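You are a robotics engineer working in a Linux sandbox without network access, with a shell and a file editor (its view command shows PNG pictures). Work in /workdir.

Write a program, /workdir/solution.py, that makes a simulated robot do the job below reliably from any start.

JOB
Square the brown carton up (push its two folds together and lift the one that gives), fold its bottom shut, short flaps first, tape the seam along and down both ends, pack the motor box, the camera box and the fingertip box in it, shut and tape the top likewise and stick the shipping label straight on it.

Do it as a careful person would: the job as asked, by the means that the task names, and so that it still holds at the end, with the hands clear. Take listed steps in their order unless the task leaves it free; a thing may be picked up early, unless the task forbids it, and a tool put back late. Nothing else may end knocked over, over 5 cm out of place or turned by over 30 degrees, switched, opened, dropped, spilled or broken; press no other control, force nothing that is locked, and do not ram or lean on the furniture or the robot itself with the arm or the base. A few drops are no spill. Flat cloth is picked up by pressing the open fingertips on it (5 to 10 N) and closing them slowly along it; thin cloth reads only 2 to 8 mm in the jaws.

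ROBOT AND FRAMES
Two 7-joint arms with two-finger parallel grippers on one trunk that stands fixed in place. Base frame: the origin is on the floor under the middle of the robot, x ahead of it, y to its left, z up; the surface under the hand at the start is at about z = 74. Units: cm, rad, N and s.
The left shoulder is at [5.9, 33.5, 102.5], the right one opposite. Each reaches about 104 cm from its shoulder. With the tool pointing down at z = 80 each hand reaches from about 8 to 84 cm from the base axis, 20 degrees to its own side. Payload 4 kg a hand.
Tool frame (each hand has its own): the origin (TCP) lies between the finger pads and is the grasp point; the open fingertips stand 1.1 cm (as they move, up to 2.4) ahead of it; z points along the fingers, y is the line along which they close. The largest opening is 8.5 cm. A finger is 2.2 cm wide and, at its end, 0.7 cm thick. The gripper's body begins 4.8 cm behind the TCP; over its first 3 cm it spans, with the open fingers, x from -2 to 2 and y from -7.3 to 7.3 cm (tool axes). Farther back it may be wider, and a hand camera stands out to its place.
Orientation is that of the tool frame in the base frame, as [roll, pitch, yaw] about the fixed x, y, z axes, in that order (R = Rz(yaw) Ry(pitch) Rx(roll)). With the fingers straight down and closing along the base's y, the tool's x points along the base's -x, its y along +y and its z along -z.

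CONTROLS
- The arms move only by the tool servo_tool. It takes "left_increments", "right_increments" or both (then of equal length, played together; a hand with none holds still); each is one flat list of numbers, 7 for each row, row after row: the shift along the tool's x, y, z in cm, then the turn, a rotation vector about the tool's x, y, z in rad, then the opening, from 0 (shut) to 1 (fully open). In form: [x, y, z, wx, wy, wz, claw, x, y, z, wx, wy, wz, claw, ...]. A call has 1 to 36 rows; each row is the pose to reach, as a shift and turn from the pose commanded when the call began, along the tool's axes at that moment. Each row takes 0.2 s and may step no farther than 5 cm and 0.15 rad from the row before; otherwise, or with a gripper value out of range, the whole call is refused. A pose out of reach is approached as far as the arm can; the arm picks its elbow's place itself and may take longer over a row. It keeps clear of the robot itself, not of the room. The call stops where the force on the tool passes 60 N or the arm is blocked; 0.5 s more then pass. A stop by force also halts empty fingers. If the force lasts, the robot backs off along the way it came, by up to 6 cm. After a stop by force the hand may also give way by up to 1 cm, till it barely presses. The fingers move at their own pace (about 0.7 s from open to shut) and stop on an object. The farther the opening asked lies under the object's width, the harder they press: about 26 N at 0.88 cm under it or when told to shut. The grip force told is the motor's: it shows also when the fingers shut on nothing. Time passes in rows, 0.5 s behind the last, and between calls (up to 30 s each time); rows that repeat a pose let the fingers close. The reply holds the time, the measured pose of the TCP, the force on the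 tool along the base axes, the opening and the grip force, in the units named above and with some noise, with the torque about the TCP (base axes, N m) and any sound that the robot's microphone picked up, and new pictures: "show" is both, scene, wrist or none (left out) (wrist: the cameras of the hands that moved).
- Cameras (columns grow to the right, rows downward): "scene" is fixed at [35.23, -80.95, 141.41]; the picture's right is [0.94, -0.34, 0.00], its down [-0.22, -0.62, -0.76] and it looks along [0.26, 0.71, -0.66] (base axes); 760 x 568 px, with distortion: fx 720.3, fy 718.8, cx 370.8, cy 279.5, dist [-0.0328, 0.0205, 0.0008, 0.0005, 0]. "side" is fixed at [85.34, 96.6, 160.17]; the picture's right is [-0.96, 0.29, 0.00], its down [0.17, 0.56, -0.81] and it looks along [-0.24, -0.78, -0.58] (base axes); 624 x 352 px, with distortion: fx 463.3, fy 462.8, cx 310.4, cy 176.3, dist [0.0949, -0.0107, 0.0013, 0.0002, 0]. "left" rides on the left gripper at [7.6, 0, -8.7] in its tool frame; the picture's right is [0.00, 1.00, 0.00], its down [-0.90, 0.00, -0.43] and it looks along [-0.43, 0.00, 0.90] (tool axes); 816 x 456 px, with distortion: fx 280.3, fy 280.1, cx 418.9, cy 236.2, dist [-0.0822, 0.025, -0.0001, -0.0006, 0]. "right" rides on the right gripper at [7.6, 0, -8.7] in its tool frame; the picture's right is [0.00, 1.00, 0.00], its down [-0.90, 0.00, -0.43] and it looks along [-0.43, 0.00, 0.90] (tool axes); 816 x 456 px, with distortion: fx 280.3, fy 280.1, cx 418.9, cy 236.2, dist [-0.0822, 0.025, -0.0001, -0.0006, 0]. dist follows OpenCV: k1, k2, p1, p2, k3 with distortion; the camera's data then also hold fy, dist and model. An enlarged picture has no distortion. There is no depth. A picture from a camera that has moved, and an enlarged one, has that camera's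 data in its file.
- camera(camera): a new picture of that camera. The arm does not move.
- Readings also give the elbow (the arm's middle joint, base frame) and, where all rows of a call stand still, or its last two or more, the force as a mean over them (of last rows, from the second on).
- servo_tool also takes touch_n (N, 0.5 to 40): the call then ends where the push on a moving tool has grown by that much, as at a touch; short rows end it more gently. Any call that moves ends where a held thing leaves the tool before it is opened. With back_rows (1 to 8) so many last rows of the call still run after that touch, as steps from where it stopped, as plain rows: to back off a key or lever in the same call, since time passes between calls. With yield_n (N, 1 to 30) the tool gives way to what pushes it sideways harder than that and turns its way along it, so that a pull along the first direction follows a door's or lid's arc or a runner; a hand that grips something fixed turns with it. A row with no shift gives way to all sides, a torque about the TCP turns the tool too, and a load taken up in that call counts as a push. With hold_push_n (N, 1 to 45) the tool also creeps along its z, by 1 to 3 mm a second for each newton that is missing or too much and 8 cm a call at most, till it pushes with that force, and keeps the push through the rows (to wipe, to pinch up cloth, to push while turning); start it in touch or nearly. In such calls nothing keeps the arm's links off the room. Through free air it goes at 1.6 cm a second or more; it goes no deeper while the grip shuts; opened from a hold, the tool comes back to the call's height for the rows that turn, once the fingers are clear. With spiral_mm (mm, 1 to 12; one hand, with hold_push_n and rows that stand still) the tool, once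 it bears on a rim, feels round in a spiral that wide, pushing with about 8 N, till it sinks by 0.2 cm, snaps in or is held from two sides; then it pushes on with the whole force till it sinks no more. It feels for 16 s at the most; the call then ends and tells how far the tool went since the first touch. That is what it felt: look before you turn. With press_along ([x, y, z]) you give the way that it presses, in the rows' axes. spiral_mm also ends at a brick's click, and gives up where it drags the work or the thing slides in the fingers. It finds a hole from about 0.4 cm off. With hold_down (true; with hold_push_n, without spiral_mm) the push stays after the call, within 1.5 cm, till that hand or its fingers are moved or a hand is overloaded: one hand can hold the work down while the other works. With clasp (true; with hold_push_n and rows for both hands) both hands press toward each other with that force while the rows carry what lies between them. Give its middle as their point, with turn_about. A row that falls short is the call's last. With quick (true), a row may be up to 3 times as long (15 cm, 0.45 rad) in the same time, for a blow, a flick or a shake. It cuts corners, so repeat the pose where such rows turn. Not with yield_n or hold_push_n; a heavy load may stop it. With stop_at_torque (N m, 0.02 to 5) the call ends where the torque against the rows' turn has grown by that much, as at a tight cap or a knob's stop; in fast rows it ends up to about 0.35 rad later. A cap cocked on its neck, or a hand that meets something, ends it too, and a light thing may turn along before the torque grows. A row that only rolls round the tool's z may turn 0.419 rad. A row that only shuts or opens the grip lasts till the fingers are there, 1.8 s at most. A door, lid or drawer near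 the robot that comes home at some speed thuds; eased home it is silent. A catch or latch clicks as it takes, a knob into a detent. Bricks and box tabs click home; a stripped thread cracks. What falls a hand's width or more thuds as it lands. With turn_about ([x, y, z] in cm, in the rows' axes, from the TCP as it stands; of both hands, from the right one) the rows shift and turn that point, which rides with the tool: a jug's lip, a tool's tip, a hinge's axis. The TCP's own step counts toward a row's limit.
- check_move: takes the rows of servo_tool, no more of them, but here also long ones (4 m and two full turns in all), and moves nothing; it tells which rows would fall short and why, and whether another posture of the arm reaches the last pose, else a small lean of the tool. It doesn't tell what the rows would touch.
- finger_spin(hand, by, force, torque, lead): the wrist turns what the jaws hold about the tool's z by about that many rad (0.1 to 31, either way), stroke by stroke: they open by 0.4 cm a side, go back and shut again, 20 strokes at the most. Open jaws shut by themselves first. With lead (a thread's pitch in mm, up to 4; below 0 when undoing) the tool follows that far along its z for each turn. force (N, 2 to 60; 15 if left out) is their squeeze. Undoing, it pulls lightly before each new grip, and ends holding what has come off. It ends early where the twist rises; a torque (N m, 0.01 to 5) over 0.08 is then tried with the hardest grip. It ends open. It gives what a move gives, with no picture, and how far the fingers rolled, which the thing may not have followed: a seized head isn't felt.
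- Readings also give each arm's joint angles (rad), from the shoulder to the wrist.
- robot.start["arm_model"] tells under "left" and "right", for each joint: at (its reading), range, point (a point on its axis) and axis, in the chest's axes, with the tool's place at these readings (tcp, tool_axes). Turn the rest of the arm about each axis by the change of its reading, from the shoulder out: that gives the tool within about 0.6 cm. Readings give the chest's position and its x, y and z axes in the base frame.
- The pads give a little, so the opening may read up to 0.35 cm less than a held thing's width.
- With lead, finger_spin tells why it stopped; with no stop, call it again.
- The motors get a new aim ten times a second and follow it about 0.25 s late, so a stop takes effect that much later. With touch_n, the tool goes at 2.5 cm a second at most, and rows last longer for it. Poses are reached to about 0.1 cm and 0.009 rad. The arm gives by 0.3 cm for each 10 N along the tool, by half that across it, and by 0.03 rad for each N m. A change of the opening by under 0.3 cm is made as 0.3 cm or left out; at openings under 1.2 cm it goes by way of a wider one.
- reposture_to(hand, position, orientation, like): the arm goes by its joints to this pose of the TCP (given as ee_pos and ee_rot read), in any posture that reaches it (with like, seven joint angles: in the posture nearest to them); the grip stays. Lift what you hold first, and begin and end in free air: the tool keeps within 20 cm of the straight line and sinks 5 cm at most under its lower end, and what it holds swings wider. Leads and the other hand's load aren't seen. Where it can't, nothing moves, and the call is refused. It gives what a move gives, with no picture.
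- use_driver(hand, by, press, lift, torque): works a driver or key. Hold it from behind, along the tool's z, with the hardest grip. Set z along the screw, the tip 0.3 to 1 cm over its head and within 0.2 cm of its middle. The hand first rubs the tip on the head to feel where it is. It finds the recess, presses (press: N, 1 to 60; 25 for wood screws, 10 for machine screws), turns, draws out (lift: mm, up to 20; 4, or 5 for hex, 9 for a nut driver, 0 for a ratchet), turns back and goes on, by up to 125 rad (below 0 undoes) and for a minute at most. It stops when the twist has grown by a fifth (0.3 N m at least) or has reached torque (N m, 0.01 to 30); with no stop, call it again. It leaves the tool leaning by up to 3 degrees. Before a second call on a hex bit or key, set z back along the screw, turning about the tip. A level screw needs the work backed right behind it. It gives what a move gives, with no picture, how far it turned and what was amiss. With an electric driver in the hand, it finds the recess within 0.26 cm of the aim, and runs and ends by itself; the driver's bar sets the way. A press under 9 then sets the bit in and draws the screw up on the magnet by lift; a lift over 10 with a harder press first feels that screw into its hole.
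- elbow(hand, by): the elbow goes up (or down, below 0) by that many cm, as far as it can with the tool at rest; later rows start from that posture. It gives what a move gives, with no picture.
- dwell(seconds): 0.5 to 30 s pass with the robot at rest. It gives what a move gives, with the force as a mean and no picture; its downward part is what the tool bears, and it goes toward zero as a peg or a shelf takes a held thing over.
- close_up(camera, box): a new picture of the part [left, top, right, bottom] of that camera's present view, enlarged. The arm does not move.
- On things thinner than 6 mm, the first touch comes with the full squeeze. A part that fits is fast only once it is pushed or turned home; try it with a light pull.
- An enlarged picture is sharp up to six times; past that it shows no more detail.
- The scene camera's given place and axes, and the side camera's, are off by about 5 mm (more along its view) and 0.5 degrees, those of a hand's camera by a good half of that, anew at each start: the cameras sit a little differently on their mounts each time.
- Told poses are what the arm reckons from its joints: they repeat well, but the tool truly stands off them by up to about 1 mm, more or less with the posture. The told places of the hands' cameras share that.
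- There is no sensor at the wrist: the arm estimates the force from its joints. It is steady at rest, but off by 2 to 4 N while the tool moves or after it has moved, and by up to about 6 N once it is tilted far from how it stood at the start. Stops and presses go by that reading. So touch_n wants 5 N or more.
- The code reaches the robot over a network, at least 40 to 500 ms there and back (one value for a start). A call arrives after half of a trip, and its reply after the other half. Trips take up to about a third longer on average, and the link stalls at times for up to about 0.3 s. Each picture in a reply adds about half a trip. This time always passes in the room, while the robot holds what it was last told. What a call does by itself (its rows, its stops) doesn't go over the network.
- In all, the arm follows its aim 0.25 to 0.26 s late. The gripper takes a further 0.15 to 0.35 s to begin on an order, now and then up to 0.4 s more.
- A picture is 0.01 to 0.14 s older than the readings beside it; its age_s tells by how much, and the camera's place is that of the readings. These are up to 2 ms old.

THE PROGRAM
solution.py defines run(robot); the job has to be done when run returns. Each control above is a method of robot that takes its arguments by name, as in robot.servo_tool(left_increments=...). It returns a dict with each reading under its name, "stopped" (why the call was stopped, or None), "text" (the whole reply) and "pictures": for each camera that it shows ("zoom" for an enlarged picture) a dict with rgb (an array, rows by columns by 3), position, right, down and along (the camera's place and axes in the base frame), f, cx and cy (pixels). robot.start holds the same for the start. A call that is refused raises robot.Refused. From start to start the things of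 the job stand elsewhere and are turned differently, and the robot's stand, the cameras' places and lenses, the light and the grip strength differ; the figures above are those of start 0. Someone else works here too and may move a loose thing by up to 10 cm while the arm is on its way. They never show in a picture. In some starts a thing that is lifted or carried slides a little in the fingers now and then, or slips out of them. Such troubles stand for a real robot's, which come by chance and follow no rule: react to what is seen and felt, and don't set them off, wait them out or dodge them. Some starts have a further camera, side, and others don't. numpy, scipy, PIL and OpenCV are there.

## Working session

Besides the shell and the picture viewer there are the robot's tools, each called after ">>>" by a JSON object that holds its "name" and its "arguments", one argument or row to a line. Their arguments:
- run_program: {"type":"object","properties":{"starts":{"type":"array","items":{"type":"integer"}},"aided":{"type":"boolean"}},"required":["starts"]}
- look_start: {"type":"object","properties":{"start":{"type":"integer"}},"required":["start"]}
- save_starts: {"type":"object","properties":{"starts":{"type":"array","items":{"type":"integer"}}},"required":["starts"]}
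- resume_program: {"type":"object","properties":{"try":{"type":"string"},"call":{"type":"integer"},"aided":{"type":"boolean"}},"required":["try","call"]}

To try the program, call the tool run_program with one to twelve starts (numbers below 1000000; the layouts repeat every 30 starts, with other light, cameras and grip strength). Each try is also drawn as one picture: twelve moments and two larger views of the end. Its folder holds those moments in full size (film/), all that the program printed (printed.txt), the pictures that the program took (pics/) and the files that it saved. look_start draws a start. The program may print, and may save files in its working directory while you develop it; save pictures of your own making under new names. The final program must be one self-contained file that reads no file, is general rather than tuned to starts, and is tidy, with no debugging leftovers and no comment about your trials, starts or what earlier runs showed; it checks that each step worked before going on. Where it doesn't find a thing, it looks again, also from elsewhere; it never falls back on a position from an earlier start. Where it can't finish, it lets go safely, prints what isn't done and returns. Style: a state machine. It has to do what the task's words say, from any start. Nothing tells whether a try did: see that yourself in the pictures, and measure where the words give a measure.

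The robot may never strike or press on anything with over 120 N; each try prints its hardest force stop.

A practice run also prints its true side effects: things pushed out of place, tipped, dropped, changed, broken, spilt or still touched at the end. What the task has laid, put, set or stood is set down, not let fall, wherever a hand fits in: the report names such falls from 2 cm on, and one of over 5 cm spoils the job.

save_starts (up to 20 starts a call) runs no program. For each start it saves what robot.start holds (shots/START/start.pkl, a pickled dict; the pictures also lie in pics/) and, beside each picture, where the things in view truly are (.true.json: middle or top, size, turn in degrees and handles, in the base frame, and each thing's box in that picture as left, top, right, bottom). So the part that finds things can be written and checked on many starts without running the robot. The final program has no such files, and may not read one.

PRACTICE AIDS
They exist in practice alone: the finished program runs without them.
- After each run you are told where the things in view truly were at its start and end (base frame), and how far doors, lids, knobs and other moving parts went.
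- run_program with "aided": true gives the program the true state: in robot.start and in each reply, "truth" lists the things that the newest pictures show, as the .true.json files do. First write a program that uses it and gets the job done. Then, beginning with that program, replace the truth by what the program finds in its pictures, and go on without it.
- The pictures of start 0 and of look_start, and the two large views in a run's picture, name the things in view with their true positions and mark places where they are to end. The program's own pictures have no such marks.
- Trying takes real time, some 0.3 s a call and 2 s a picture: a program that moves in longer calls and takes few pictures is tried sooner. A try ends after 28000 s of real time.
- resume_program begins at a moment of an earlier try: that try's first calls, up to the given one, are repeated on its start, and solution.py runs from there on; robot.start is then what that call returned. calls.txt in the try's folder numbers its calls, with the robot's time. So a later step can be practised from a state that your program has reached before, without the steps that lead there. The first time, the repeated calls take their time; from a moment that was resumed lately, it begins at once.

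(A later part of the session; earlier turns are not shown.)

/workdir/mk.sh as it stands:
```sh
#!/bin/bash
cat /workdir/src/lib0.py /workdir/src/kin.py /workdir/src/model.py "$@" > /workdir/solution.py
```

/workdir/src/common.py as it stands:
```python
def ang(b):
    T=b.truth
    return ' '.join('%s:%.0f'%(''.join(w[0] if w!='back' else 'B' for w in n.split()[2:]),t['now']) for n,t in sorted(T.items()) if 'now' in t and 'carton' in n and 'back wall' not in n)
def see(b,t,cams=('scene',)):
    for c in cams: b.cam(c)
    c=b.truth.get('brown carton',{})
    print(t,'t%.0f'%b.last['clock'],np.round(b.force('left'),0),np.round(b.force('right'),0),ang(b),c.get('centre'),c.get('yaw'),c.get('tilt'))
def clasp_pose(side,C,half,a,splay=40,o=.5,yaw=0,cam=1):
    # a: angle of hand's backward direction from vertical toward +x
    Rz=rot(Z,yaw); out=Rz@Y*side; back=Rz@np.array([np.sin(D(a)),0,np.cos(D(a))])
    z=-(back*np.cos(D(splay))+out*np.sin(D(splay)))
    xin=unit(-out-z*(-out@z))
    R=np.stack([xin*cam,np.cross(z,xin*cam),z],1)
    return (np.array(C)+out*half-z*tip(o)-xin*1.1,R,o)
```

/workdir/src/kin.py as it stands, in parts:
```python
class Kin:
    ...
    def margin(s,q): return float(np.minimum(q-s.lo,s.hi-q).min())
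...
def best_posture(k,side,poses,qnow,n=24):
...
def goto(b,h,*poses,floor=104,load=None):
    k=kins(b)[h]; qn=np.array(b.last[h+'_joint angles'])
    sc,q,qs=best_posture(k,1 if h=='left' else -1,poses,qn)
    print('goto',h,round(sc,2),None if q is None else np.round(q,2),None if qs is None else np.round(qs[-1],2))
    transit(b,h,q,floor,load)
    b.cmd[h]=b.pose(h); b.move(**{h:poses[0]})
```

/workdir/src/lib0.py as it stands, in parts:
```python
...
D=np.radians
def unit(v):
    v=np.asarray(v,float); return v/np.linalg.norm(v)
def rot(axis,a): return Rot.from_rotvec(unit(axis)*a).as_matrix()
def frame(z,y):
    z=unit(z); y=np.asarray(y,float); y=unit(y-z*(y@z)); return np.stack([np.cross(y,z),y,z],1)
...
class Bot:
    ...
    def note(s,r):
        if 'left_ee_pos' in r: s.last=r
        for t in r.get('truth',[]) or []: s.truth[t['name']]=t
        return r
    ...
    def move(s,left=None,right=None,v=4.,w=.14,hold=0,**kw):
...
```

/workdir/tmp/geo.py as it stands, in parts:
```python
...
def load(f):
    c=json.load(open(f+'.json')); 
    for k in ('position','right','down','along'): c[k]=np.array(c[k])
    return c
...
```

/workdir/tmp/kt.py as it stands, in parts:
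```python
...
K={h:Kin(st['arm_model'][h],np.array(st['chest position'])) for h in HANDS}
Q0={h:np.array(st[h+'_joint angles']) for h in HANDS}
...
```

```bash
cd /workdir && cat src/kin.py && for f in e1 e2 e3 e4; do echo "#### $f"; cat src/$f.py; done; tail -15 runs/017_start17/calls.txt
```

```text
class Kin:
    """Forward and inverse kinematics of one arm in the base frame."""
    def __init__(s,m,chest):
        s.at=np.array(m['at']); s.lo,s.hi=np.array(m['range']).T
        s.pt=np.array(m['point'])+chest; s.ax=np.array([unit(a) for a in m['axis']])
        s.tcp=np.array(m['tcp'])+chest
        s.R=Rot.from_matrix(np.array(m['tool_axes']).T).as_matrix()
        s.K=[np.cross(np.eye(3),a) for a in s.ax]
    def fk(s,q):
        R=np.eye(3); t=np.zeros(3); pts=np.empty((7,3)); axs=np.empty((7,3))
        for i in range(7):
            pts[i]=R@s.pt[i]+t; axs[i]=R@s.ax[i]
            a=q[i]-s.at[i]; K=s.K[i]
            R=R@(np.eye(3)+np.sin(a)*K+(1-np.cos(a))*K@K); t=pts[i]-R@s.pt[i]
        return R@s.tcp+t,R@s.R,pts,axs
    def ik(s,p,R,q,it=60,pull=0.):
        q=np.array(q,float)
        for k in range(it):
            pc,Rc,pts,axs=s.fk(q)
            e=np.r_[(p-pc)/30,Rot.from_matrix(R@Rc.T).as_rotvec()]
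            n=np.linalg.norm(e)
            if n<1e-3 and (not pull or k>6): return q,True
            J=np.vstack([np.cross(axs,pc-pts).T/30,axs.T])
            Ji=J.T@np.linalg.inv(J@J.T+1e-3*np.eye(6))
            dq=Ji@(e*min(1,.4/max(n,1e-9)))
            if pull:
                u=(2*q-s.lo-s.hi)/(s.hi-s.lo)
                dq-=(np.eye(7)-Ji@J)@(pull*u**5)
            q=np.clip(q+dq,s.lo,s.hi)
        return q,n<3e-3
    def margin(s,q): return float(np.minimum(q-s.lo,s.hi-q).min())
def densify(poses,v=6.,w=.3):
    out=[poses[0]]
    for (p,R),(p2,R2) in zip(poses,poses[1:]):
        rv=Rot.from_matrix(R2@R.T).as_rotvec()
        n=max(1,int(np.ceil(max(np.linalg.norm(p2-p)/v,np.linalg.norm(rv)/w))))
        out+=[(p+(p2-p)*i/n,Rot.from_rotvec(rv*i/n).as_matrix()@R) for i in range(1,n+1)]
    return out
def track(k,poses,q):
    qs=[]
    for p,R in poses:
        q,ok=k.ik(p,R,q,25,.1)
        if not ok: return None
        qs.append(q)
    return qs
def path_score(k,qs,side):
    m=min(k.margin(q) for q in qs)
    el=np.array([k.fk(q)[2][3] for q in qs])
    return min(m,.5)*4+min(el[:,2].min()-115,8)/20+min((el[:,1]*side).min()-15,10)/25-.3*max(0,.35-min(abs(q[5]) for q in qs))
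def best_posture(k,side,poses,qnow,n=24):
    poses=densify([(np.array(p[0],float),p[1]) for p in poses]); rg=np.random.default_rng(1); res=[]
    for i in range(n):
        q0=np.array(qnow,float) if i==0 else np.array([rg.uniform(-.9,.9),.8,rg.uniform(-1.3,1.3),1.4,rg.uniform(-2.6,2.6),rg.choice([-1,1]),rg.uniform(-2.6,2.6)])
        q,ok=k.ik(*poses[0],q0,80,.1)
        if not ok or q[1]<0 or any(np.abs(q-r[1]).max()<.25 for r in res): continue
        qs=track(k,poses,q)
        res.append((-99 if qs is None else path_score(k,qs,side)-.03*np.abs(q-qnow).sum(),q,qs))
    return max(res,key=lambda r:r[0]) if res else (-99,None,None)
import os
MODEL=None
def kins(b):
    if not hasattr(b,'K'):
        m=b.r.start.get('arm_model') or MODEL
        b.K={h:Kin(m[h],np.array(b.last['chest position'])) for h in HANDS}
    return b.K
HAND_BALLS=np.array([[0,0,0,2.5],[0,4,-1,2],[0,-4,-1,2],[0,4.5,-5.5,3],[0,-4.5,-5.5,3],[0,0,-9,4.2],[0,0,-14,4.7],[7.6,0,-8.7,2.8],[5.5,3,-15.5,3.5],[5.5,-3,-15.5,3.5]])
def balls(k,q,load=None):
    p,R,pts,_=k.fk(q)
    H=HAND_BALLS if load is None else np.vstack([HAND_BALLS,load])
    t=np.linspace(0,1,5)[:,None]
    links=np.vstack([pts[6]+(pts[5]-pts[6])*t[1::2],pts[5]+(pts[3]-pts[5])*t,pts[3]+(pts[1]-pts[3])*t[1:4]])
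    return np.vstack([np.c_[H[:,:3]@R.T+p,H[:,3]],np.c_[links,np.full(len(links),5.5)]])
def clearance(k,q,other,floor,load=None):
    B=balls(k,q,load)
    c=np.where(B[:,0]+B[:,3]>17,B[:,2]-B[:,3]-floor,B[:,2]-B[:,3]-80).min()
    c=min(c,(88-B[:,0]-B[:,3]).min(),(np.hypot(B[:,0]+3,B[:,1])-B[:,3]-8).min())
    own=np.array([[*k.pt[1],7],[*k.pt[0],7]])
    for O,M in ((other,B),(own,B[:-8])):
        c=min(c,(np.linalg.norm(M[:,None,:3]-O[None,:,:3],axis=2)-M[:,None,3]-O[None,:,3]).min()-2)
    return c
def joint_line(a,b,step=.12): return [a+(b-a)*t for t in np.linspace(0,1,2+int(np.abs(b-a).max()/step))]
def transit(b,h,qg,floor=104,load=None):
    K=kins(b); k=K[h]; oh='left' if h=='right' else 'right'
    other=balls(K[oh],b.last[oh+'_joint angles']); q0=np.array(b.last[h+'_joint angles'])
    need=min(0,clearance(k,q0,other,floor,load),clearance(k,qg,other,floor,load))-.5
    ok=lambda a,c:all(clearance(k,q,other,floor,load)>need for q in joint_line(a,c))
    path=[q0,qg]; rg=np.random.default_rng(0)
    if not ok(q0,qg):
        for i in range(400):
            v=np.clip((q0+qg)/2+rg.normal(size=7)*(.15+i/400)*[.5,.6,.6,.6,1,1,1],k.lo+.1,k.hi-.1)
            if clearance(k,v,other,floor,load)>need and ok(q0,v) and ok(v,qg): path=[q0,v,qg]; break
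        else: print('NO PATH')
    def go(a,c,depth=0):
        P=np.array([k.fk(q)[0] for q in joint_line(a,c)])
        d=P[-1]-P[0]; t=np.clip((P-P[0])@d/max(d@d,1e-6),0,1)
        if np.linalg.norm(P-P[0]-t[:,None]*d,axis=1).max()<16 and P[:,2].min()>min(P[0,2],P[-1,2])-3.5 or depth>2:
            try: return b.repo(h,*k.fk(c)[:2],like=c)
            except b.r.Refused as e:
                print('refused',e)
                if depth>3: raise
        go(a,(a+c)/2,depth+1); go((a+c)/2,c,depth+1)
    for a,c in zip(path,path[1:]): go(a,c)
def goto(b,h,*poses,floor=104,load=None):
    k=kins(b)[h]; qn=np.array(b.last[h+'_joint angles'])
    sc,q,qs=best_posture(k,1 if h=='left' else -1,poses,qn)
    print('goto',h,round(sc,2),None if q is None else np.round(q,2),None if qs is None else np.round(qs[-1],2))
    transit(b,h,q,floor,load)
    b.cmd[h]=b.pose(h); b.move(**{h:poses[0]})
#### e1
def run(robot):
    b=Bot(robot); c=np.array(b.truth['brown carton']['centre'])
    C=[c[0]-3,c[1]-5,82]
    def see(t): b.zoom('side',C,32); b.cam('scene'); b.st(t)
    # drag
    pl=np.array([c[0],c[1]+4,75.4+2.4]); pr=np.array([c[0],c[1]-22,75.4+2.4])
    b.move(left=[(pl+Z*12,DOWN,0),(pl+Z*1,)],right=[(pr+Z*12,DOWN,0),(pr+Z*1,)]); b.st()
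    b.move(left=(pl-Z*1.5,),v=.2,touch_n=8); b.st()
    b.move(right=(pr-Z*1.5,),v=.2,touch_n=8); b.st()
    d=np.array([-4.5,-2,0])
    b.move(left=(b.cmd['left'][0]+d,),right=(b.cmd['right'][0]+d,),v=1); b.st('dragged')
    b.move(left=(b.cmd['left'][0]+Z*20,),right=(b.cmd['right'][0]+Z*20,)); see('up')
    c=np.array(b.truth['brown carton']['centre']); cx=c[0]; yl=c[1]+11; yh=c[1]-11
    tl=D(45); o=0.
    zl=np.array([0,-np.sin(tl),-np.cos(tl)]); zr=np.array([0,np.sin(tl),-np.cos(tl)])
    RL=frame(zl,-X); RR=frame(zr,X)
    L=lambda y,z:(np.array([cx,y,z])-zl*tip(o),RL,o)
    Rr=lambda y,z:(np.array([cx,y,z])-zr*tip(o),RR,o)
    yr=yh-18.2
    goto(b,'left',L(yl+2,95),L(yl+2,75)); goto(b,'right',Rr(yr-2,95),Rr(yr-2,75),Rr(yh+4,92))
    b.move(left=L(yl+2,77),right=Rr(yr-2,77)); 
    b.move(left=L(yl+2,73),v=.2,touch_n=6); b.st('touchL')
    b.move(right=Rr(yr-2,73),v=.2,touch_n=6); see('touchR')
#### e2
def run(robot):
    b=Bot(robot); b.cam('side'); b.cam('scene'); c=np.array(b.truth['brown carton']['centre']); cx=c[0]; yl=c[1]+11; yh=c[1]-11
    def see(t): b.cam('scene'); b.st(t)
    def L(y,z,t):
        zl=np.array([0,-np.sin(D(t)),-np.cos(D(t))]); R=frame(zl,-X); return (np.array([cx,y,z])-zl*2.4-R[:,0]*1.1,R,0)
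    def Rr(y,z,t,back=0):
        zr=np.array([0,np.sin(D(t)),-np.cos(D(t))]); R=frame(zr,-X); return (np.array([cx,y,z])-zr*(2.4-back)+R[:,0]*1.1,R,0)
    def L2(th,pre):
        t=np.interp(th,[0,15,60],[6,6,45]); return L(yl-pre,74.2+2.2*(np.sin(D(t))-np.sin(D(6))),t)
    yr=yh-18.2
    def arc(th,pre):
        t=-np.interp(th,[2,90],[6,35]); a=D(th*.45)
        return Rr(yh-18.2*np.cos(D(th))+pre*np.cos(a),74.3+18.2*np.sin(D(th))+.35-pre*np.sin(a)*.6,t,1.0)
    b.move(right=(b.cmd['right'][0]+Z*18,))
    goto(b,'right',Rr(yr-1.5,95,-6),Rr(yr-1.5,75,-6),arc(50,0),arc(110,0))
    b.move(left=[L(yl+1.5,76.5,45),L(yl+1.5,76,6)],right=[Rr(yr-1.5,80,-6),Rr(yr-1.5,76,-6)],v=3)
    b.move(left=[L(yl+1.5,74.2,6),L(yl,74.2,6)],right=[Rr(yr-1.5,74.3,-6),arc(2,0)],v=.6); b.st('in')
    for th,pre in [(3,1.4),(6,1.4),(15,1.3),(30,.7),(45,.5),(60,.5),(75,.5),(90,.5)]:
        b.move(right=arc(th,pre),left=L2(th,pre),v=.5,w=.05,hold=2); see(th)
    b.move(right=[arc(t,.3) for t in (80,70,60,50)],v=.5,w=.05,hold=2); see('back')
    b.note(b.r.dwell(seconds=10)); see('10s')
#### e3
def run(robot):
    b=Bot(robot)
    def see(t,pr=1):
        b.cam('scene'); T=b.truth
        print(t,'%.0f'%b.last['clock'],np.round(b.force('right'),1),T['brown carton left wall']['now'],T['brown carton back wall']['now'],T['brown carton']['centre'],T['brown carton']['tilt'])
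    p=b.cmd['left'][0].copy()
    b.move(left=[(p+Y*2+Z*.5,),(p+Y*4+Z*8,),(p+Z*25,)],v=2); see('left off')
    c=b.truth['brown carton']['centre']; cx=c[0]; yl=c[1]+11; yh=c[1]-11
    def Rr(y,z,t,back=0):
        zr=np.array([0,np.sin(D(t)),-np.cos(D(t))]); R=frame(zr,-X); return (np.array([cx,y,z])-zr*(2.4-back)+R[:,0]*1.1,R,0)
    def arc(th,pre,dz=0):
        t=-np.interp(th,[2,90],[6,35]); a=D(th*.45)
        return Rr(yh-18.2*np.cos(D(th))+pre*np.cos(a),74.3+18.2*np.sin(D(th))+.35-pre*np.sin(a)*.6+dz,t,1.0)
    zl=unit([.7,-.25,-.75]); RL=frame(zl,Y); tp=np.array([cx-14.3+1.0,c[1]-2,74.4+.9])-zl*2.4
    goto(b,'left',(tp-X*6+Z*15,RL),(tp,RL))
    b.move(left=[(tp-X*3+Z*2,),(tp+Z*.5,)],v=2); b.move(left=(tp-Z*.8,),v=.3,hold=2); print(b.force('left'))
    b.move(right=[arc(25,-3,8),arc(25,-3,-.5)],v=2)
    for top in (100,120,135):
        b.move(right=[arc(t,.1,-.5) for t in range(30,top+1,5)],v=1); see(top)
        b.note(b.r.dwell(seconds=5))
        for th in range(top-15,20,-15):
            b.move(right=[arc(th+10,-.3,-.3),arc(th+5,-.5,-.3),arc(th,-.5,-.3)],v=1,hold=3); see(th)
        b.move(right=arc(25,-3,-.5),hold=3); see('free')
#### e4
def run(robot):
    b=Bot(robot); see(b,'s',('scene','side'))
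    b.move(left=[(b.cmd['left'][0]+Z*1.5,),(b.cmd['left'][0]-X*4+Z*3,),(b.cmd['left'][0]-X*5+Z*26+Y*8,)],right=[(b.cmd['right'][0]+Z*22,)])
    see(b,'free')
    C0=(np.array(b.truth['brown carton left wall']['centre'])+b.truth['brown carton right wall']['centre'])/2
    a0=-25
    def P(side,k,half,dz=0):
        C=C0+Z*(dz+np.interp(k,[0,.15,.4,.6,.85,1],[1,5,8.5,8.5,7.5,5.5])*(k>0))
        return clasp_pose(side,C,half,a0+90*k,splay=35,cam=-1)
    for h,s in (('left',1),('right',-1)):
        goto(b,h,P(s,0,14,18),P(s,0,14),P(s,.5,11),P(s,1,11),floor=96)
    b.move(left=[P(1,0,14)],right=[P(-1,0,14)])
    b.move(left=[P(1,0,10.6)],right=[P(-1,0,10.6)],v=.5,hold=2); see(b,'clasp')
    ks=np.linspace(0,1,13)[1:]
    b.move(left=[P(1,k,10.6) for k in ks[:6]],right=[P(-1,k,10.6) for k in ks[:6]],v=1,w=.07); see(b,'half')
    b.move(left=[P(1,k,10.6) for k in ks[6:]],right=[P(-1,k,10.6) for k in ks[6:]],v=1,w=.07); see(b,'full',('scene','side'))
    b.move(left=[P(1,1,10.6,-.8)],right=[P(-1,1,10.6,-.8)],v=.3); see(b,'down')
    b.move(left=[P(1,1,14,-.8)],right=[P(-1,1,14,-.8)],v=.5); see(b,'rel',('scene','side'))
112 261.4 s reposture_to
113 262.9 s servo_tool
114 264.7 s servo_tool
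115 267.3 s servo_tool
116 267.6 s camera
117 271.6 s servo_tool
118 271.9 s camera
119 275.3 s servo_tool
120 275.6 s camera
121 276.1 s camera
122 277.6 s servo_tool
123 277.9 s camera
124 279.6 s servo_tool
125 279.9 s camera
126 280.3 s camera
```

```bash
cd /workdir && ls runs/017_start17 runs/017_start17/pics | head -60; ls shots/17 shots/17/pics; cat tmp/mont.py tmp/geo.py
```

```text
runs/017_start17:
calls.txt
film
film.png
pics
printed.txt
solution.py

runs/017_start17/pics:
134_scene.json
134_scene.png
135_scene.json
135_scene.png
136_side.json
136_side.png
138_scene.json
138_scene.png
148_scene.json
148_scene.png
150_scene.json
150_scene.png
152_scene.json
152_scene.png
153_side.json
153_side.png
155_scene.json
155_scene.png
157_scene.json
157_scene.png
158_side.json
158_side.png
shots/17:
pics
start.pkl

shots/17/pics:
000_left.json
000_left.png
000_left.true.json
000_right.json
000_right.png
000_right.true.json
000_scene.json
000_scene.png
000_scene.true.json
000_side.json
000_side.png
000_side.true.json
import sys
from PIL import Image, ImageDraw
# mont.py out cols width files...
out,cols,w=sys.argv[1],int(sys.argv[2]),int(sys.argv[3]); fs=sys.argv[4:]
ims=[Image.open(f).convert('RGB') for f in fs]
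ims=[im.resize((w,int(im.height*w/im.width)),Image.LANCZOS) for im in ims]
rows=[ims[i:i+cols] for i in range(0,len(ims),cols)]
H=sum(max(i.height for i in r) for r in rows)
W=Image.new('RGB',(w*cols,H)); y=0;k=0
for r in rows:
    for i,im in enumerate(r):
        W.paste(im,(i*w,y)); d=ImageDraw.Draw(W); d.rectangle([i*w,y,i*w+110,y+12],fill=(0,0,0)); d.text((i*w+2,y),fs[k].split('/')[-1][:-4],fill=(255,255,0));k+=1
    y+=max(i.height for i in r)
W.save(out)
import json,numpy as np,cv2
def load(f):
    c=json.load(open(f+'.json')); 
    for k in ('position','right','down','along'): c[k]=np.array(c[k])
    return c
def ray(c,u,v):
    K=np.array([[c['f'],0,c['cx']],[0,c.get('fy',c['f']),c['cy']],[0,0,1.]])
    x,y=cv2.undistortPoints(np.array([[[u,v]]],float),K,np.array(c.get('dist',[0]*5),float))[0,0]
    d=c['right']*x+c['down']*y+c['along']; return c['position'],d/np.linalg.norm(d)
def tri(rs):
    A=sum(np.eye(3)-np.outer(d,d) for p,d in rs); b=sum((np.eye(3)-np.outer(d,d))@p for p,d in rs)
    x=np.linalg.solve(A,b); return x,[round(float(np.linalg.norm(np.cross(x-p,d))),2) for p,d in rs]
def onz(r,z): return r[0]+r[1]*(z-r[0][2])/r[1][2]
```

View /workdir/start0/pics/000_scene.png

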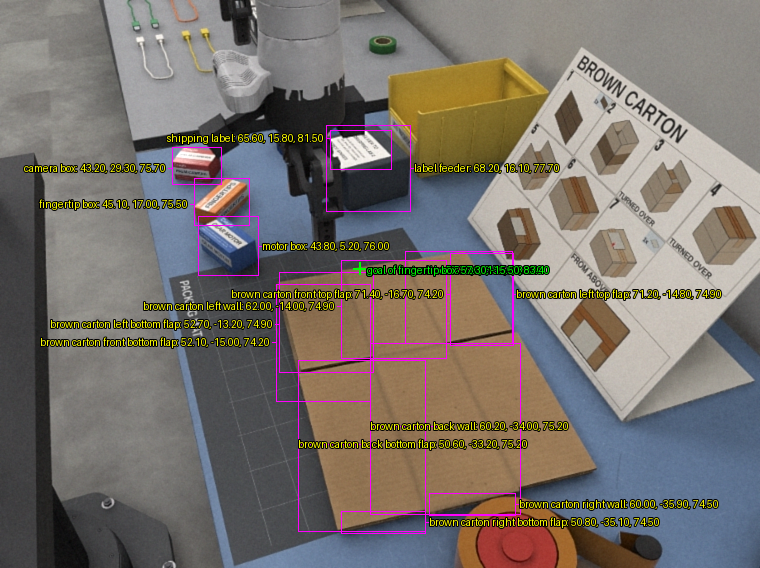

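```bash
cd /workdir && python tmp/mont.py tmp/m.png 2 760 runs/017_start17/pics/157_scene.png runs/017_start17/pics/158_side.png; cat runs/017_start17/printed.txt | tail -12; python -c "
import json
for t in json.load(open('shots/17/pics/000_scene.true.json')): print(t)
" | cut -c1-330
```

```text
s t240 [ 1.  2. 13.] [-0.  0.  1.] Bbf:0 fbf:-0 ftf:0 lbf:0 ltf:0 lw:93 rbf:-0 rtf:-0 rw:93 [44.6, -17.5, 74.2] -90.0 0
free t245 [ 1. -0. -0.] [-1. -1.  1.] Bbf:0 Btf:0 fbf:-0 ftf:0 lbf:0 ltf:0 lw:93 rbf:-0 rtf:-0 rw:93 [44.6, -17.5, 74.2] -90.0 0
goto left 1.12 [ 0.05  0.19 -0.55  2.04 -0.67  0.34 -1.42] [ 0.25  1.21 -0.1   0.95 -0.84  1.79 -2.12]
goto right 0.49 [-1.57  0.63 -1.49  2.   -0.08  0.8  -1.19] [-0.45  1.25 -0.55  1.   -0.16  1.99 -2.  ]
clasp t267 [-1. 14.  5.] [ -0. -14.   2.] Bbf:0 Btf:0 fbf:0 ftf:0 lbf:0 ltf:0 lw:91 rbf:-0 rtf:-0 rw:91 [44.8, -17.3, 74.2] -91.0 0
half t272 [-1. 12. -1.] [  1. -11.  -1.] Bbf:0 Btf:0 fbf:0 ftf:0 lbf:0 ltf:0 lw:92 rbf:-0 rtf:-0 rw:92 [38.4, -17.2, 85.2] -91.0 45
full t275 [ 1. 14.  0.] [  1. -12.   1.] Bbf:0 Btf:0 fbf:0 ftf:0 lbf:0 ltf:0 lw:92 rbf:-0 rtf:-0 rw:92 [35.5, -17.1, 88.6] -91.0 90
down t278 [ 2. 14.  6.] [ -1. -15.   4.] Bbf:0 Btf:-0 fbf:0 ftf:0 lbf:0 ltf:0 lw:91 rbf:-0 rtf:-0 rw:91 [35.5, -17.1, 88.2] -91.0 90
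STOP: stopped in row 4 (right hand): the held thing left the tool; the commanded pose is now the
rel t280 [ 1. -3. -0.] [0. 4. 1.] Bbf:0 Btf:-0 fbf:0 ftf:0 lbf:0 ltf:0 lw:91 rbf:-0 rtf:-0 rw:91 [35.4, -17.1, 88.2] -90.0 90
time_s
things
```

View /workdir/tmp/m.png

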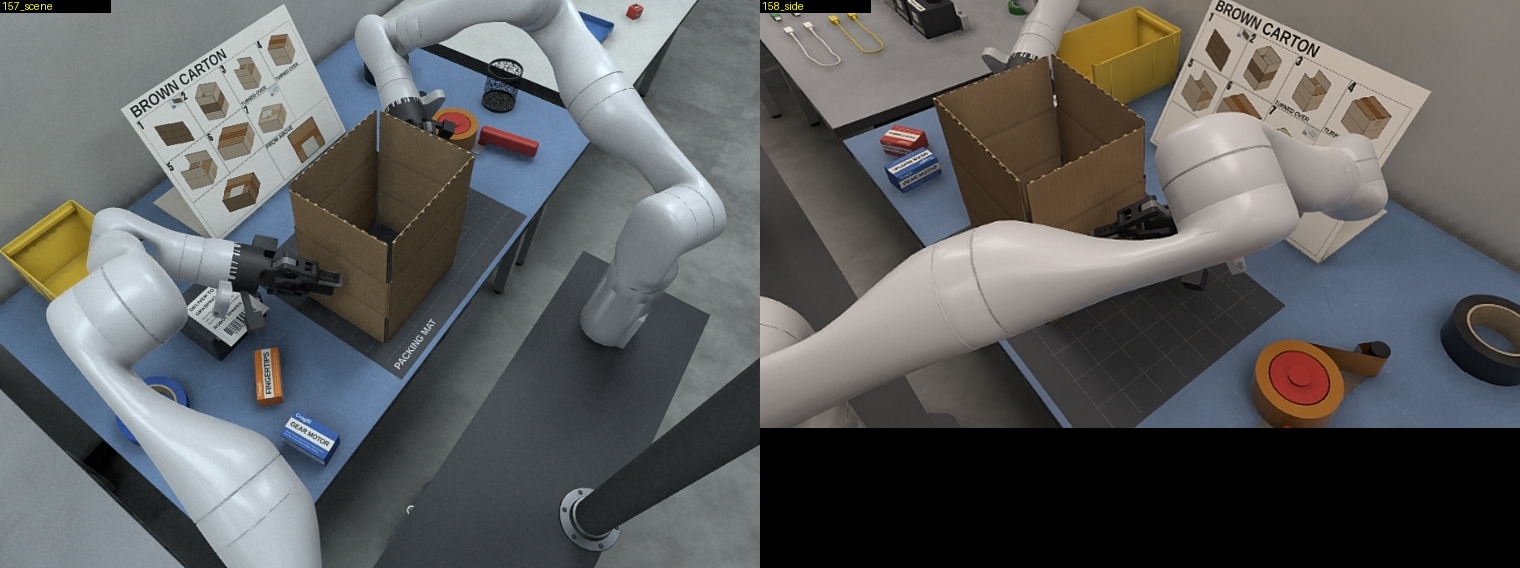

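```bash
cd /workdir && cat > src/e5.py <<'EOF'
def carton(b):
    T=b.truth
    l=np.array(T['brown carton left wall']['centre']); r=np.array(T['brown carton right wall']['centre'])
    return (l+r)/2,unit((l-r)*[1,1,0])
def run(robot):
    b=Bot(robot); see(b,'s',('scene','side'))
    C,u=carton(b); print(C,u)
    for k,v in b.truth.items():
        if 'carton' in k: print(k,v)
    L=b.cmd['left'][0]; Rr=b.cmd['right'][0]
    b.move(left=[(L+Y*3,),(L+Y*6+Z*22,)],right=[(Rr-Y*3,),(Rr-Y*6+Z*22,)])
    rim=C[2]+5.05
    def P(side,th,r=7.):
        # fingertip pushing flap at radius r, flap angle th (0 = upright)
        out=u*side; h=np.array([C[0],C[1],rim])+out*11
        d=Z*np.cos(D(th))-out*np.sin(D(th)); n=out*np.cos(D(th))+Z*np.sin(D(th))
        t=np.interp(th,[0,90,160],[45,10,0])
        z=-(Z*np.cos(D(t))+out*np.sin(D(t))); R=frame(z,-X*side)
        return (h+d*r+n*.9-z*2.0,R,0)
    up=lambda p,dz:(p[0]+Z*dz,p[1],0)
    goto(b,'right',up(P(-1,-20),12),P(-1,-20),P(-1,135),floor=104)
    b.move(right=P(-1,-20))
    for top in (90,110,130,150):
        b.move(right=[P(-1,t) for t in range(0,top+1,10)],v=1.5,hold=2); see(b,top,('scene','side'))
        b.move(right=[P(-1,t) for t in range(top,-1,-10)],v=1.5,hold=3); see(b,'rel')
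    b.note(b.r.dwell(seconds=20)); see(b,'20s')
EOF
./mk.sh src/common.py src/e5.py
```

```text
(no output)
```

>>> {"name": "resume_program", "arguments": {
  "try": "017_start17",
  "call": 126,
  "aided": true
}}

```text
start 17: the program ran to its end; ended at 355 s after 28 calls; force stops 0; side effects: none; picture: runs/018_start17/film.png
truly, at the start (base frame, cm): brown carton middle [47.5, -15.9, 74.2], turned -90.0 degrees; motor box middle [34.8, 15.4, 76.0], turned -173.0 degrees; brown carton inside top [43.0, -15.9, 83.4], turned -90.0 degrees; camera box middle [37.1, 24.5, 75.7], turned 124.0 degrees; fingertip box middle [47.4, 11.3, 75.5], turned -44.0 degrees; shipping label middle [59.0, 8.0, 81.5], turned -90.0 degrees; label feeder middle [61.6, 8.0, 77.7], turned -90.0 degrees; masking tape middle [58.5, 27.0, 75.2], turned -90.0 degrees; brown carton back wall middle [47.5, -34.1, 75.2], turned to 178.0 degrees (shut 90.0, open 0.0); brown carton right wall middle [47.5, -36.0, 74.5], turned to 2.0 degrees (shut 90.0, open 0.0); brown carton back bottom flap middle [37.8, -34.1, 75.2], turned to 0.0 degrees (shut 90.0, open 0.0); brown carton back top flap middle [57.2, -34.1, 75.2], turned to 0.0 degrees (shut 90.0, open 0.0); brown carton left wall middle [47.5, -14.0, 74.9], turned to 2.0 degrees (shut 90.0, open 0.0); brown carton right bottom flap middle [38.2, -36.0, 74.5], turned to -0.0 degrees (shut 90.0, open 0.0); brown carton right top flap middle [56.8, -36.0, 74.5], turned to -0.0 degrees (shut 90.0, open 0.0); brown carton left bottom flap middle [38.2, -14.0, 74.9], turned to 0.0 degrees (shut 90.0, open 0.0)
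truly, at the end (base frame, cm): brown carton middle [35.0, -18.0, 88.2], turned -92.0 degrees; motor box middle [34.8, 15.4, 76.0], turned -173.0 degrees; brown carton inside top [44.2, -18.4, 92.7], turned -92.0 degrees; camera box middle [37.1, 24.5, 75.7], turned 124.0 degrees; fingertip box middle [47.4, 11.3, 75.5], turned -44.0 degrees; shipping label middle [59.0, 8.0, 81.5], turned -90.0 degrees; brown carton left wall middle [44.7, -7.5, 88.2], turned to 87.9 degrees (shut 90.0, open 0.0); brown carton right bottom flap middle [44.1, -25.3, 93.5], turned to 82.3 degrees (shut 90.0, open 0.0); brown carton left bottom flap middle [44.7, -7.6, 97.5], turned to 0.3 degrees (shut 90.0, open 0.0); brown carton right wall middle [43.8, -29.9, 88.2], turned to 87.9 degrees (shut 90.0, open 0.0); brown carton back bottom flap middle [53.6, -19.4, 97.9], turned to -1.4 degrees (shut 90.0, open 0.0); brown carton left top flap middle [44.7, -7.6, 79.0], turned to 0.1 degrees (shut 90.0, open 0.0); brown carton front bottom flap middle [35.0, -18.0, 97.9], turned to 0.0 degrees (shut 90.0, open 0.0); brown carton back wall middle [53.5, -19.4, 88.2], turned to 92.1 degrees (shut 90.0, open 0.0); brown carton right top flap middle [43.8, -29.9, 79.0], turned to -0.1 degrees (shut 90.0, open 0.0); label feeder middle [61.6, 8.0, 77.7], turned -90.0 degrees
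truly, parts that move: brown carton back wall turns from 90 (shut) to 0 (open) degrees: 178 at the start, 86.7 to 178 on the way, 92.1 at the end; brown carton right wall turns from 90 (shut) to 0 (open) degrees: 2 at the start, 2 to 93.3 on the way, 87.9 at the end; brown carton back bottom flap turns from 90 (shut) to 0 (open) degrees: 0 at the start, -1.9 to 0 on the way, -1.4 at the end; brown carton back top flap turns from 90 (shut) to 0 (open) degrees: 0 at the start, -0.4 to 0.5 on the way, 0.5 at the end; brown carton left wall turns from 90 (shut) to 0 (open) degrees: 2 at the start, 2 to 93.3 on the way, 87.9 at the end; brown carton right bottom flap turns from 90 (shut) to 0 (open) degrees: -0 at the start, -0 to 140.9 on the way, 82.3 at the end; brown carton right top flap turns from 90 (shut) to 0 (open) degrees: -0 at the start, -0.1 to -0 on the way, -0.1 at the end; brown carton left bottom flap turns from 90 (shut) to 0 (open) degrees: 0 at the start, 0 to 0.4 on the way, 0.3 at the end
0, 0.0]}
brown carton left top flap {'name': 'brown carton left top flap', 'centre': [44.7, -5.8, 79.0], 'handles': [[44.7, -5.8, 75.2]], 'moves': 'turns', 'axis': [-1.0, -0.01, 0.0], 'pivot': [44.7, -5.8, 83.6], 'now': 0.0, 'shut_open': [90.0, 0.0]}
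brown carton back wall {'name': 'brown carton back wall', 'centre': [53.9, -16.9, 88.2], 'moves': 'turns', 'axis': [0.0, 0.0, 1.0], 'pivot': [53.7, -27.9, 88.2], 'now': 89.3, 'shut_open': [90.0, 0.0]}
brown carton back bottom flap {'name': 'brown carton back bottom flap', 'centre': [53.9, -16.9, 97.9], 'handles': [[53.9, -20.5, 101.7]], 'moves': 'turns', 'axis': [-0.01, -1.0, 0.0], 'pivot': [53.9, -16.9, 93.3], 'now': 0.0, 'shut_open': [90.0, 0.0]}
brown carton back top flap {'name': 'brown carton back top flap', 'centre': [54.0, -17.0, 78.6], 'handles': [[54.0, -17.0, 74.8]], 'moves': 'turns', 'axis': [0.01, 1.0, 0.0], 'pivot': [53.9, -16.9, 83.2], 'now': -0.4, 'shut_open': [90.0, 0.0]}
brown carton front bottom flap {'name': 'brown carton front bottom flap', 'centre': [35.4, -17.1, 97.9], 'handles': [[35.4, -13.5, 101.7]], 'moves': 'turns', 'axis': [0.01, 1.0, 0.0], 'pivot': [35.4, -17.1, 93.3], 'now': 0.0, 'shut_open': [90.0, 0.0]}
!! short left 18.45 0.003 
!! short right 22.14 0.011 
goto right 2.6 [-1.26  0.81 -1.56  1.46  0.04  1.46  1.36] [-0.45  0.56 -0.97  1.86  0.49  0.96  0.85]
90 t300 [ 0. -0. -1.] [-2.  1.  9.] Bbf:-2 Btf:-0 fbf:0 ftf:1 lbf:0 ltf:0 lw:87 rbf:74 rtf:-0 rw:87 [35.2, -12.1, 88.2] -91.0 90
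rel t304 [ 0. -1.  0.] [0. 0. 0.] Bbf:-2 Btf:-0 fbf:0 ftf:1 lbf:0 ltf:0 lw:88 rbf:38 rtf:-0 rw:88 [35.2, -12.2, 88.2] -91.0 90
110 t308 [ 0. -2. -0.] [0. 3. 9.] Bbf:-2 Btf:0 fbf:0 ftf:1 lbf:0 ltf:0 lw:88 rbf:127 rtf:-0 rw:88 [35.3, -12.3, 88.4] -91.0 90
rel t313 [ 1. -2.  0.] [0. 2. 0.] Bbf:-2 Btf:-0 fbf:0 ftf:1 lbf:0 ltf:0 lw:88 rbf:70 rtf:-0 rw:88 [35.2, -12.6, 88.2] -91.0 90
130 t318 [ 1. -1. -0.] [1. 1. 4.] Bbf:-2 Btf:0 fbf:0 ftf:1 lbf:0 ltf:0 lw:88 rbf:141 rtf:-0 rw:88 [35.1, -14.9, 89.7] -91.0 90
rel t323 [ 2. -1. -1.] [1. 3. 2.] Bbf:-1 Btf:0 fbf:0 ftf:1 lbf:0 ltf:0 lw:88 rbf:80 rtf:-0 rw:88 [35.0, -15.9, 88.2] -92.0 90
150 t328 [ 1. -1. -0.] [1. 1. 2.] Bbf:-1 Btf:0 fbf:0 ftf:1 lbf:0 ltf:0 lw:88 rbf:139 rtf:-0 rw:88 [35.0, -18.0, 88.2] -92.0 90
rel t333 [ 2. -1. -1.] [1. 2. 0.] Bbf:-1 Btf:0 fbf:0 ftf:1 lbf:0 ltf:0 lw:88 rbf:82 rtf:-0 rw:88 [35.0, -18.0, 88.2] -92.0 90
20s t354 [ 2. -2. -1.] [1. 2. 0.] Bbf:-1 Btf:0 fbf:0 ftf:1 lbf:0 ltf:0 lw:88 rbf:82 rtf:-0 rw:88 [35.0, -18.0, 88.2] -92.0 90
```

```bash
cd /workdir
cat tmp/kt.py; cat src/model.py | cut -c1-600; python - <<'EOF'
import json,glob
import numpy as np
for s in range(30):
    T={}
    for f in glob.glob(f'shots/{s}/pics/*.true.json'):
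        for t in json.load(open(f)): T[t['name']]=t
    g=[t for n,t in T.items() if 'gun' in n]
    print(s,T['brown carton']['centre'],T['brown carton']['yaw'],T.get('masking tape',{}).get('centre'),[(t['centre'],t['yaw']) for t in g], T['shipping label']['centre'],T['shipping label']['yaw'])
print(T.keys()); print(g)
EOF
```

```text
exec(open('/workdir/src/lib0.py').read()); exec(open('/workdir/src/kin.py').read())
import pickle
st=pickle.load(open('/workdir/shots/0/start.pkl','rb'))
K={h:Kin(st['arm_model'][h],np.array(st['chest position'])) for h in HANDS}
Q0={h:np.array(st[h+'_joint angles']) for h in HANDS}
np.set_printoptions(precision=2,suppress=True,linewidth=150)
def sols(h,p,R,n=40,seed=0):
    rg=np.random.default_rng(seed); out=[]
    for i in range(n):
        q0=rg.uniform(K[h].lo,K[h].hi)*.8; q0[1]=abs(q0[1])*.6; q0[0]*=.4
        q,ok=K[h].ik(np.array(p,float),R,q0,80,.1)
        if ok: out.append(q)
    return out
if __name__=='__main__':
    p,R,pts,_=K['right'].fk([1.033, 0.511, 1.232, 1.806, -0.766, 0.745, -2.646]); print(p,Rot.from_matrix(R).as_euler('xyz'),pts)
    p,R,pts,_=K['left'].fk([-0.054, 0.675, 0.311, 1.491, -0.822, 1.234, -1.052]); print(p)
    for h in HANDS:
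        print(h)
        for q in sorted(sols(h,[47,-15,85],DOWN,25),key=lambda q:q[2]): print(q,K[h].fk(q)[2][3])
MODEL={'left': {'at': [-0.13736, 0.4934, -0.71157, 1.38666, 0.32201, 1.37689, 2.56459], 'range': [[-3.05433, 3.05433], [-2.19911, 2.19911], [-3.05433, 3.05433], [0.03491, 2.53073], [-3.05433, 3.05433], [-2.04204, 2.04204], [-3.05433, 3.05433]], 'point': [[6.0, 33.0, -12.84], [5.93, 33.53, 0.0], [15.71, 35.53, 18.53], [25.28, 36.36, 37.26], [42.15, 24.7, 33.46], [50.86, 19.02, 31.44], [50.88, 19.02, 14.69]], 'axis': [[0.0, 0.0, -1.0], [-0.1369, 0.9906, 0.0], [0.4691, 0.0648, 0.8807], [0.4661, 0.8289, -0.3093], [0.8233, -0.5343, -0.1914], [0.5446, 0.8387, 0.0014], [0.0019, 0.0005, -1.0]], 'slideTraceback (most recent call last):
  File "<stdin>", line 6, in <module>
TypeError: string indices must be integers, not 'str'
```

```bash
cd /workdir && python - <<'EOF'
import json,glob
import numpy as np
d=json.load(open('shots/0/pics/000_scene.true.json')); print(type(d), list(d.keys()) if isinstance(d,dict) else None)
for s in range(30):
    T={}
    for f in glob.glob(f'shots/{s}/pics/*.true.json'):
        for t in json.load(open(f))['things']: T[t['name']]=t
    g=[t for n,t in T.items() if 'gun' in n]
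    print(s,T['brown carton']['centre'][:2],T['brown carton']['yaw'],T.get('masking tape',{}).get('centre',[0,0])[:2],[(t['centre'][:2],t['yaw']) for t in g], T['shipping label']['centre'][:2],T['shipping label']['yaw'])
print([k for k in T.keys() if 'carton' not in k]); print(g)
EOF
```

```text
<class 'dict'> ['time_s', 'things']
0 [61.8, -15.9] -95.0 [0, 0] [] [65.6, 15.8] -83.0
1 [38.8, -23.9] -76.0 [0, 0] [([40.9, -64.6], 10.0)] [51.6, 5.5] -98.0
2 [56.8, -9.1] -109.0 [63.5, 32.0] [] [64.0, 13.0] -90.0
3 [59.2, -23.9] -88.0 [63.5, 22.0] [] [64.0, 3.0] -90.0
4 [45.9, -9.4] -106.0 [53.5, 37.0] [] [47.4, 17.9] -88.0
5 [41.4, -24.5] -79.0 [0, 0] [] [49.1, 0.4] -85.0
6 [52.1, -26.3] -96.0 [63.5, 17.0] [] [65.5, -2.0] -56.0
7 [62.0, -17.2] -109.0 [68.5, 27.0] [] [70.5, 7.3] -83.0
8 [60.7, -20.6] -94.0 [63.5, 22.0] [] [64.1, -0.6] -95.0
9 [57.5, -5.9] -90.0 [68.5, 37.0] [([60.9, -49.6], 10.0)] [69.0, 18.0] -90.0
10 [42.5, -10.9] -90.0 [53.5, 32.0] [] [54.0, 13.0] -90.0
11 [36.3, -21.3] -92.0 [53.5, 22.0] [] [53.6, -2.2] -95.0
12 [51.0, -23.7] -83.0 [63.5, 22.0] [] [67.0, 5.7] -83.0
13 [42.5, -15.9] -90.0 [53.5, 27.0] [] [54.0, 8.0] -90.0
14 [52.0, -25.6] -82.0 [0, 0] [([50.9, -64.6], 10.0)] [65.1, -3.9] -91.0
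15 [42.5, -15.9] -90.0 [53.5, 27.0] [] [54.0, 8.0] -90.0
16 [35.4, -11.0] -85.0 [53.5, 32.0] [] [53.6, 13.8] -83.0
17 [47.5, -15.9] -90.0 [58.5, 27.0] [] [59.0, 8.0] -90.0
18 [40.2, -11.1] -93.0 [53.5, 37.0] [] [55.7, 15.8] -106.0
19 [42.1, -11.9] -80.0 [0, 0] [] [53.8, 11.5] -77.0
20 [48.6, -19.6] -92.0 [63.5, 22.0] [] [65.0, -0.4] -112.0
21 [47.5, -20.9] -90.0 [58.5, 22.0] [] [59.0, 3.0] -90.0
22 [41.7, -20.8] -69.0 [53.5, 17.0] [([45.9, -69.6], 10.0)] [56.2, 0.6] -97.0
23 [63.1, -25.3] -124.0 [0, 0] [([60.9, -64.6], 10.0)] [69.1, 2.2] -81.0
24 [49.0, -21.3] -97.0 [58.5, 22.0] [] [58.0, 0.6] -77.0
25 [42.0, -13.2] -89.0 [58.5, 32.0] [] [59.2, 14.0] -70.0
26 [47.1, -20.7] -92.0 [53.5, 27.0] [] [54.0, 8.0] -90.0
27 [44.6, -20.9] -87.0 [48.5, 22.0] [] [48.7, 6.4] -80.0
28 [42.5, -10.9] -90.0 [53.5, 32.0] [] [54.0, 13.0] -90.0
29 [45.1, -19.7] -99.0 [58.5, 27.0] [] [59.8, 10.3] -79.0
['motor box', 'camera box', 'fingertip box', 'shipping label', 'label feeder', 'masking tape']
[]
```

```bash
cd /workdir && cat > tmp/gk.py <<'EOF'
exec(open('/workdir/tmp/kt.py').read())
ROLLER=np.array([14.15,-5.05,0])
def grip_in_gun(psi,gx=-5.8,gz=.5,cam=1):
    z=np.array([np.sin(D(psi)),0,-np.cos(D(psi))]); return np.array([gx,-1.7,gz]),frame(z,-Y*cam)
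def gun_pose(r,s,phi,g):
    gx=-(s*np.cos(D(phi))+Z*np.sin(D(phi))); gy=-s*np.sin(D(phi))+Z*np.cos(D(phi)); G=np.stack([gx,gy,np.cross(gx,gy)],1)
    return r+G@(g[0]-ROLLER),G@g[1]
def path(C,yaw,top,g):
    s=rot(Z,D(yaw))@-Y; C=np.array([C[0],C[1],top])
    P=[(-16,4,85),(-12.4,-6.5,85),(-12.4,1.2,85),(0,1.2,70),(12.4,1.2,45),(12.4,-6.5,40),(12.4,-6.5,60),(16,4,60)]
    return [gun_pose(C+s*a+Z*h,s,ph,g) for a,h,ph in P]
if __name__=='__main__':
  for psi in (0,25,45):
    for yaw in (0,-20,-40,-60):
        out=[]
        for C in [(45,-5),(45,-25),(52,-5),(52,-25)]:
            for top in (94,85):
                sc,q,qs=best_posture(K['right'],-1,path(C,yaw,top,grip_in_gun(psi)),Q0['right'],n=10)
                out.append('  -- ' if qs is None else '%5.2f'%min(K['right'].margin(q) for q in qs))
        print(psi,yaw,' '.join(out),flush=True)
EOF
time python tmp/gk.py
```

```text
[ 60.   -25.02 100.07] [3.14 0.5  3.14] [[  5.99 -33.    89.65]
 [  6.45 -33.27 102.49]
 [ 12.27 -24.77 120.84]
 [ 17.64 -15.38 138.89]
 [ 35.94 -21.61 131.07]
 [ 45.2  -25.04 127.25]
 [ 53.22 -25.03 112.55]]
[59.76 28.66 92.49]
left
[ 0.46  1.38 -1.61  0.98  1.43  1.7   1.69] [ 43.47  15.88 111.13]
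[ 0.49  1.17 -1.12  0.99  0.99  1.45  1.8 ] [ 40.41  15.57 119.32]
[ 0.49  1.17 -1.1   0.99  0.97  1.44  1.8 ] [ 40.29  15.54 119.53]
[ 0.52  1.13 -0.99  0.99 -2.27 -1.39 -1.31] [ 39.23  15.05 121.06]
[ 0.57  1.06 -0.79  0.99  0.7   1.32  1.91] [ 37.24  13.98 123.31]
[ 0.62  1.02 -0.64  0.99 -2.58 -1.28 -1.16] [ 35.51  12.92 124.78]
[ 0.69  0.98 -0.42  1.    0.36  1.23  2.08] [ 33.07  11.25 126.25]
[ 0.72  0.97 -0.34  1.    0.3   1.22  2.11] [ 32.25  10.66 126.62]
[ 0.78  0.95 -0.19  1.01  0.16  1.2   2.19] [ 30.5    9.33 127.19]
[ 0.79  0.94 -0.16  1.01 -3.   -1.2  -0.94] [ 30.22   9.11 127.25]
[ 0.8   0.94 -0.15  1.01 -3.01 -1.2  -0.94] [ 30.06   8.98 127.28]
[ 0.8   0.94 -0.15  1.01 -3.01 -1.2  -0.93] [ 30.03   8.95 127.29]
[ 0.89  0.93  0.06  1.01 -0.05  1.2   2.31] [ 27.84   7.12 127.47]
[ 0.98  0.94  0.28  1.02  2.9  -1.21 -0.73] [ 25.41   4.96 127.15]
[ 1.32  1.24  1.4   1.04  1.94 -1.6  -0.3 ] [ 17.02  -5.45 115.61]
[ 1.33  1.36  1.68  1.04  1.7  -1.76 -0.27] [ 17.12  -6.81 110.5 ]
[ 1.32  1.45  1.86  1.04  1.53 -1.88 -0.27] [ 17.88  -7.14 106.99]
right
[-0.27  1.45 -1.83  1.76  1.4   1.8   1.61] [ 45.82 -45.43 108.07]
[-0.31  1.12 -1.45  1.76  1.15  1.38  1.76] [ 41.5  -45.49 121.33]
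[-0.26  0.92 -1.19  1.76 -2.2  -1.15 -1.24] [ 37.82 -42.39 128.38]
[-0.24  0.89 -1.13  1.76  0.9   1.11  1.94] [ 37.11 -41.62 129.48]
[-0.22  0.85 -1.06  1.76  0.85  1.06  1.99] [ 36.23 -40.57 130.76]
[ 0.03  0.65 -0.58  1.77  0.45  0.86  2.32] [ 31.07 -32.94 136.28]
[ 0.04  0.64 -0.57  1.77 -2.7  -0.85 -0.81] [ 30.91 -32.66 136.39]
[ 0.32  0.57 -0.14  1.78 -3.04 -0.79 -0.51] [ 27.67 -26.45 137.95]
[ 0.32  0.57 -0.14  1.78 -3.04 -0.79 -0.51] [ 27.65 -26.41 137.96]
[ 0.32  0.57 -0.13  1.78 -3.04 -0.79 -0.5 ] [ 27.63 -26.37 137.96]
[ 0.32  0.57 -0.13  1.78 -3.04 -0.79 -0.5 ] [ 27.6  -26.31 137.97]
[ 0.35  0.57 -0.09  1.79  0.07  0.79  2.67] [ 27.38 -25.83 138.01]
[ 0.64  0.57  0.33  1.8   2.9  -0.81 -0.19] [ 24.82 -19.76 137.72]
[ 0.9   0.65  0.74  1.81 -0.55  0.9  -3.05] [ 22.63 -13.34 135.77]
[ 0.91  0.65  0.76  1.81 -0.56  0.91 -3.04] [ 22.55 -13.03 135.62]
[ 1.16  0.93  1.32  1.82 -0.97  1.22 -2.68] [ 20.57  -2.15 127.13]
[ 1.19  1.06  1.49  1.82 -1.09  1.38 -2.58] [ 20.73   1.04 122.39]
[ 1.19  1.07  1.5   1.82  2.05 -1.39  0.56] [ 20.76   1.15 122.18]
[ 1.2   1.13  1.57  1.82 -1.14  1.47 -2.54] [ 21.04   2.31 119.79]
[ 1.19  1.28  1.73  1.82  1.9  -1.65  0.66] [ 22.12   4.12 114.07]
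[ 1.19  1.29  1.75  1.82  1.89 -1.67  0.67] [ 22.25   4.23 113.51]
[ 1.15  1.45  1.92  1.82 -1.36  1.88 -2.42] [ 24.18   4.7  106.98]
[ 1.15  1.47  1.95  1.82 -1.37  1.91 -2.42] [ 24.49   4.64 106.09]
[ 2.93 -0.74  2.23  1.81  0.72  0.95  2.12] [ 33.83 -37.32 133.78]
0 0   --    --    --    --    --    --    --    -- 
0 -20   --    --    --    --    --    --    --    -- 
0 -40   --    --    --    --    --    --    --    -- 
0 -60  0.16  0.13   --   0.01   --    --    --    -- 
25 0   --    --    --    --    --    --    --    -- 
25 -20   --    --    --    --    --    --    --    -- 
25 -40   --    --    --    --    --    --    --    -- 
25 -60   --   0.09   --   0.02   --    --    --    -- 
45 0   --    --    --    --    --    --    --    -- 
45 -20   --    --    --    --    --    --    --    -- 
45 -40   --    --    --    --    --    --    --    -- 
45 -60   --    --    --   0.03   --    --    --    -- 
real	0m17.368s
user	0m16.183s
sys	0m0.138s
```

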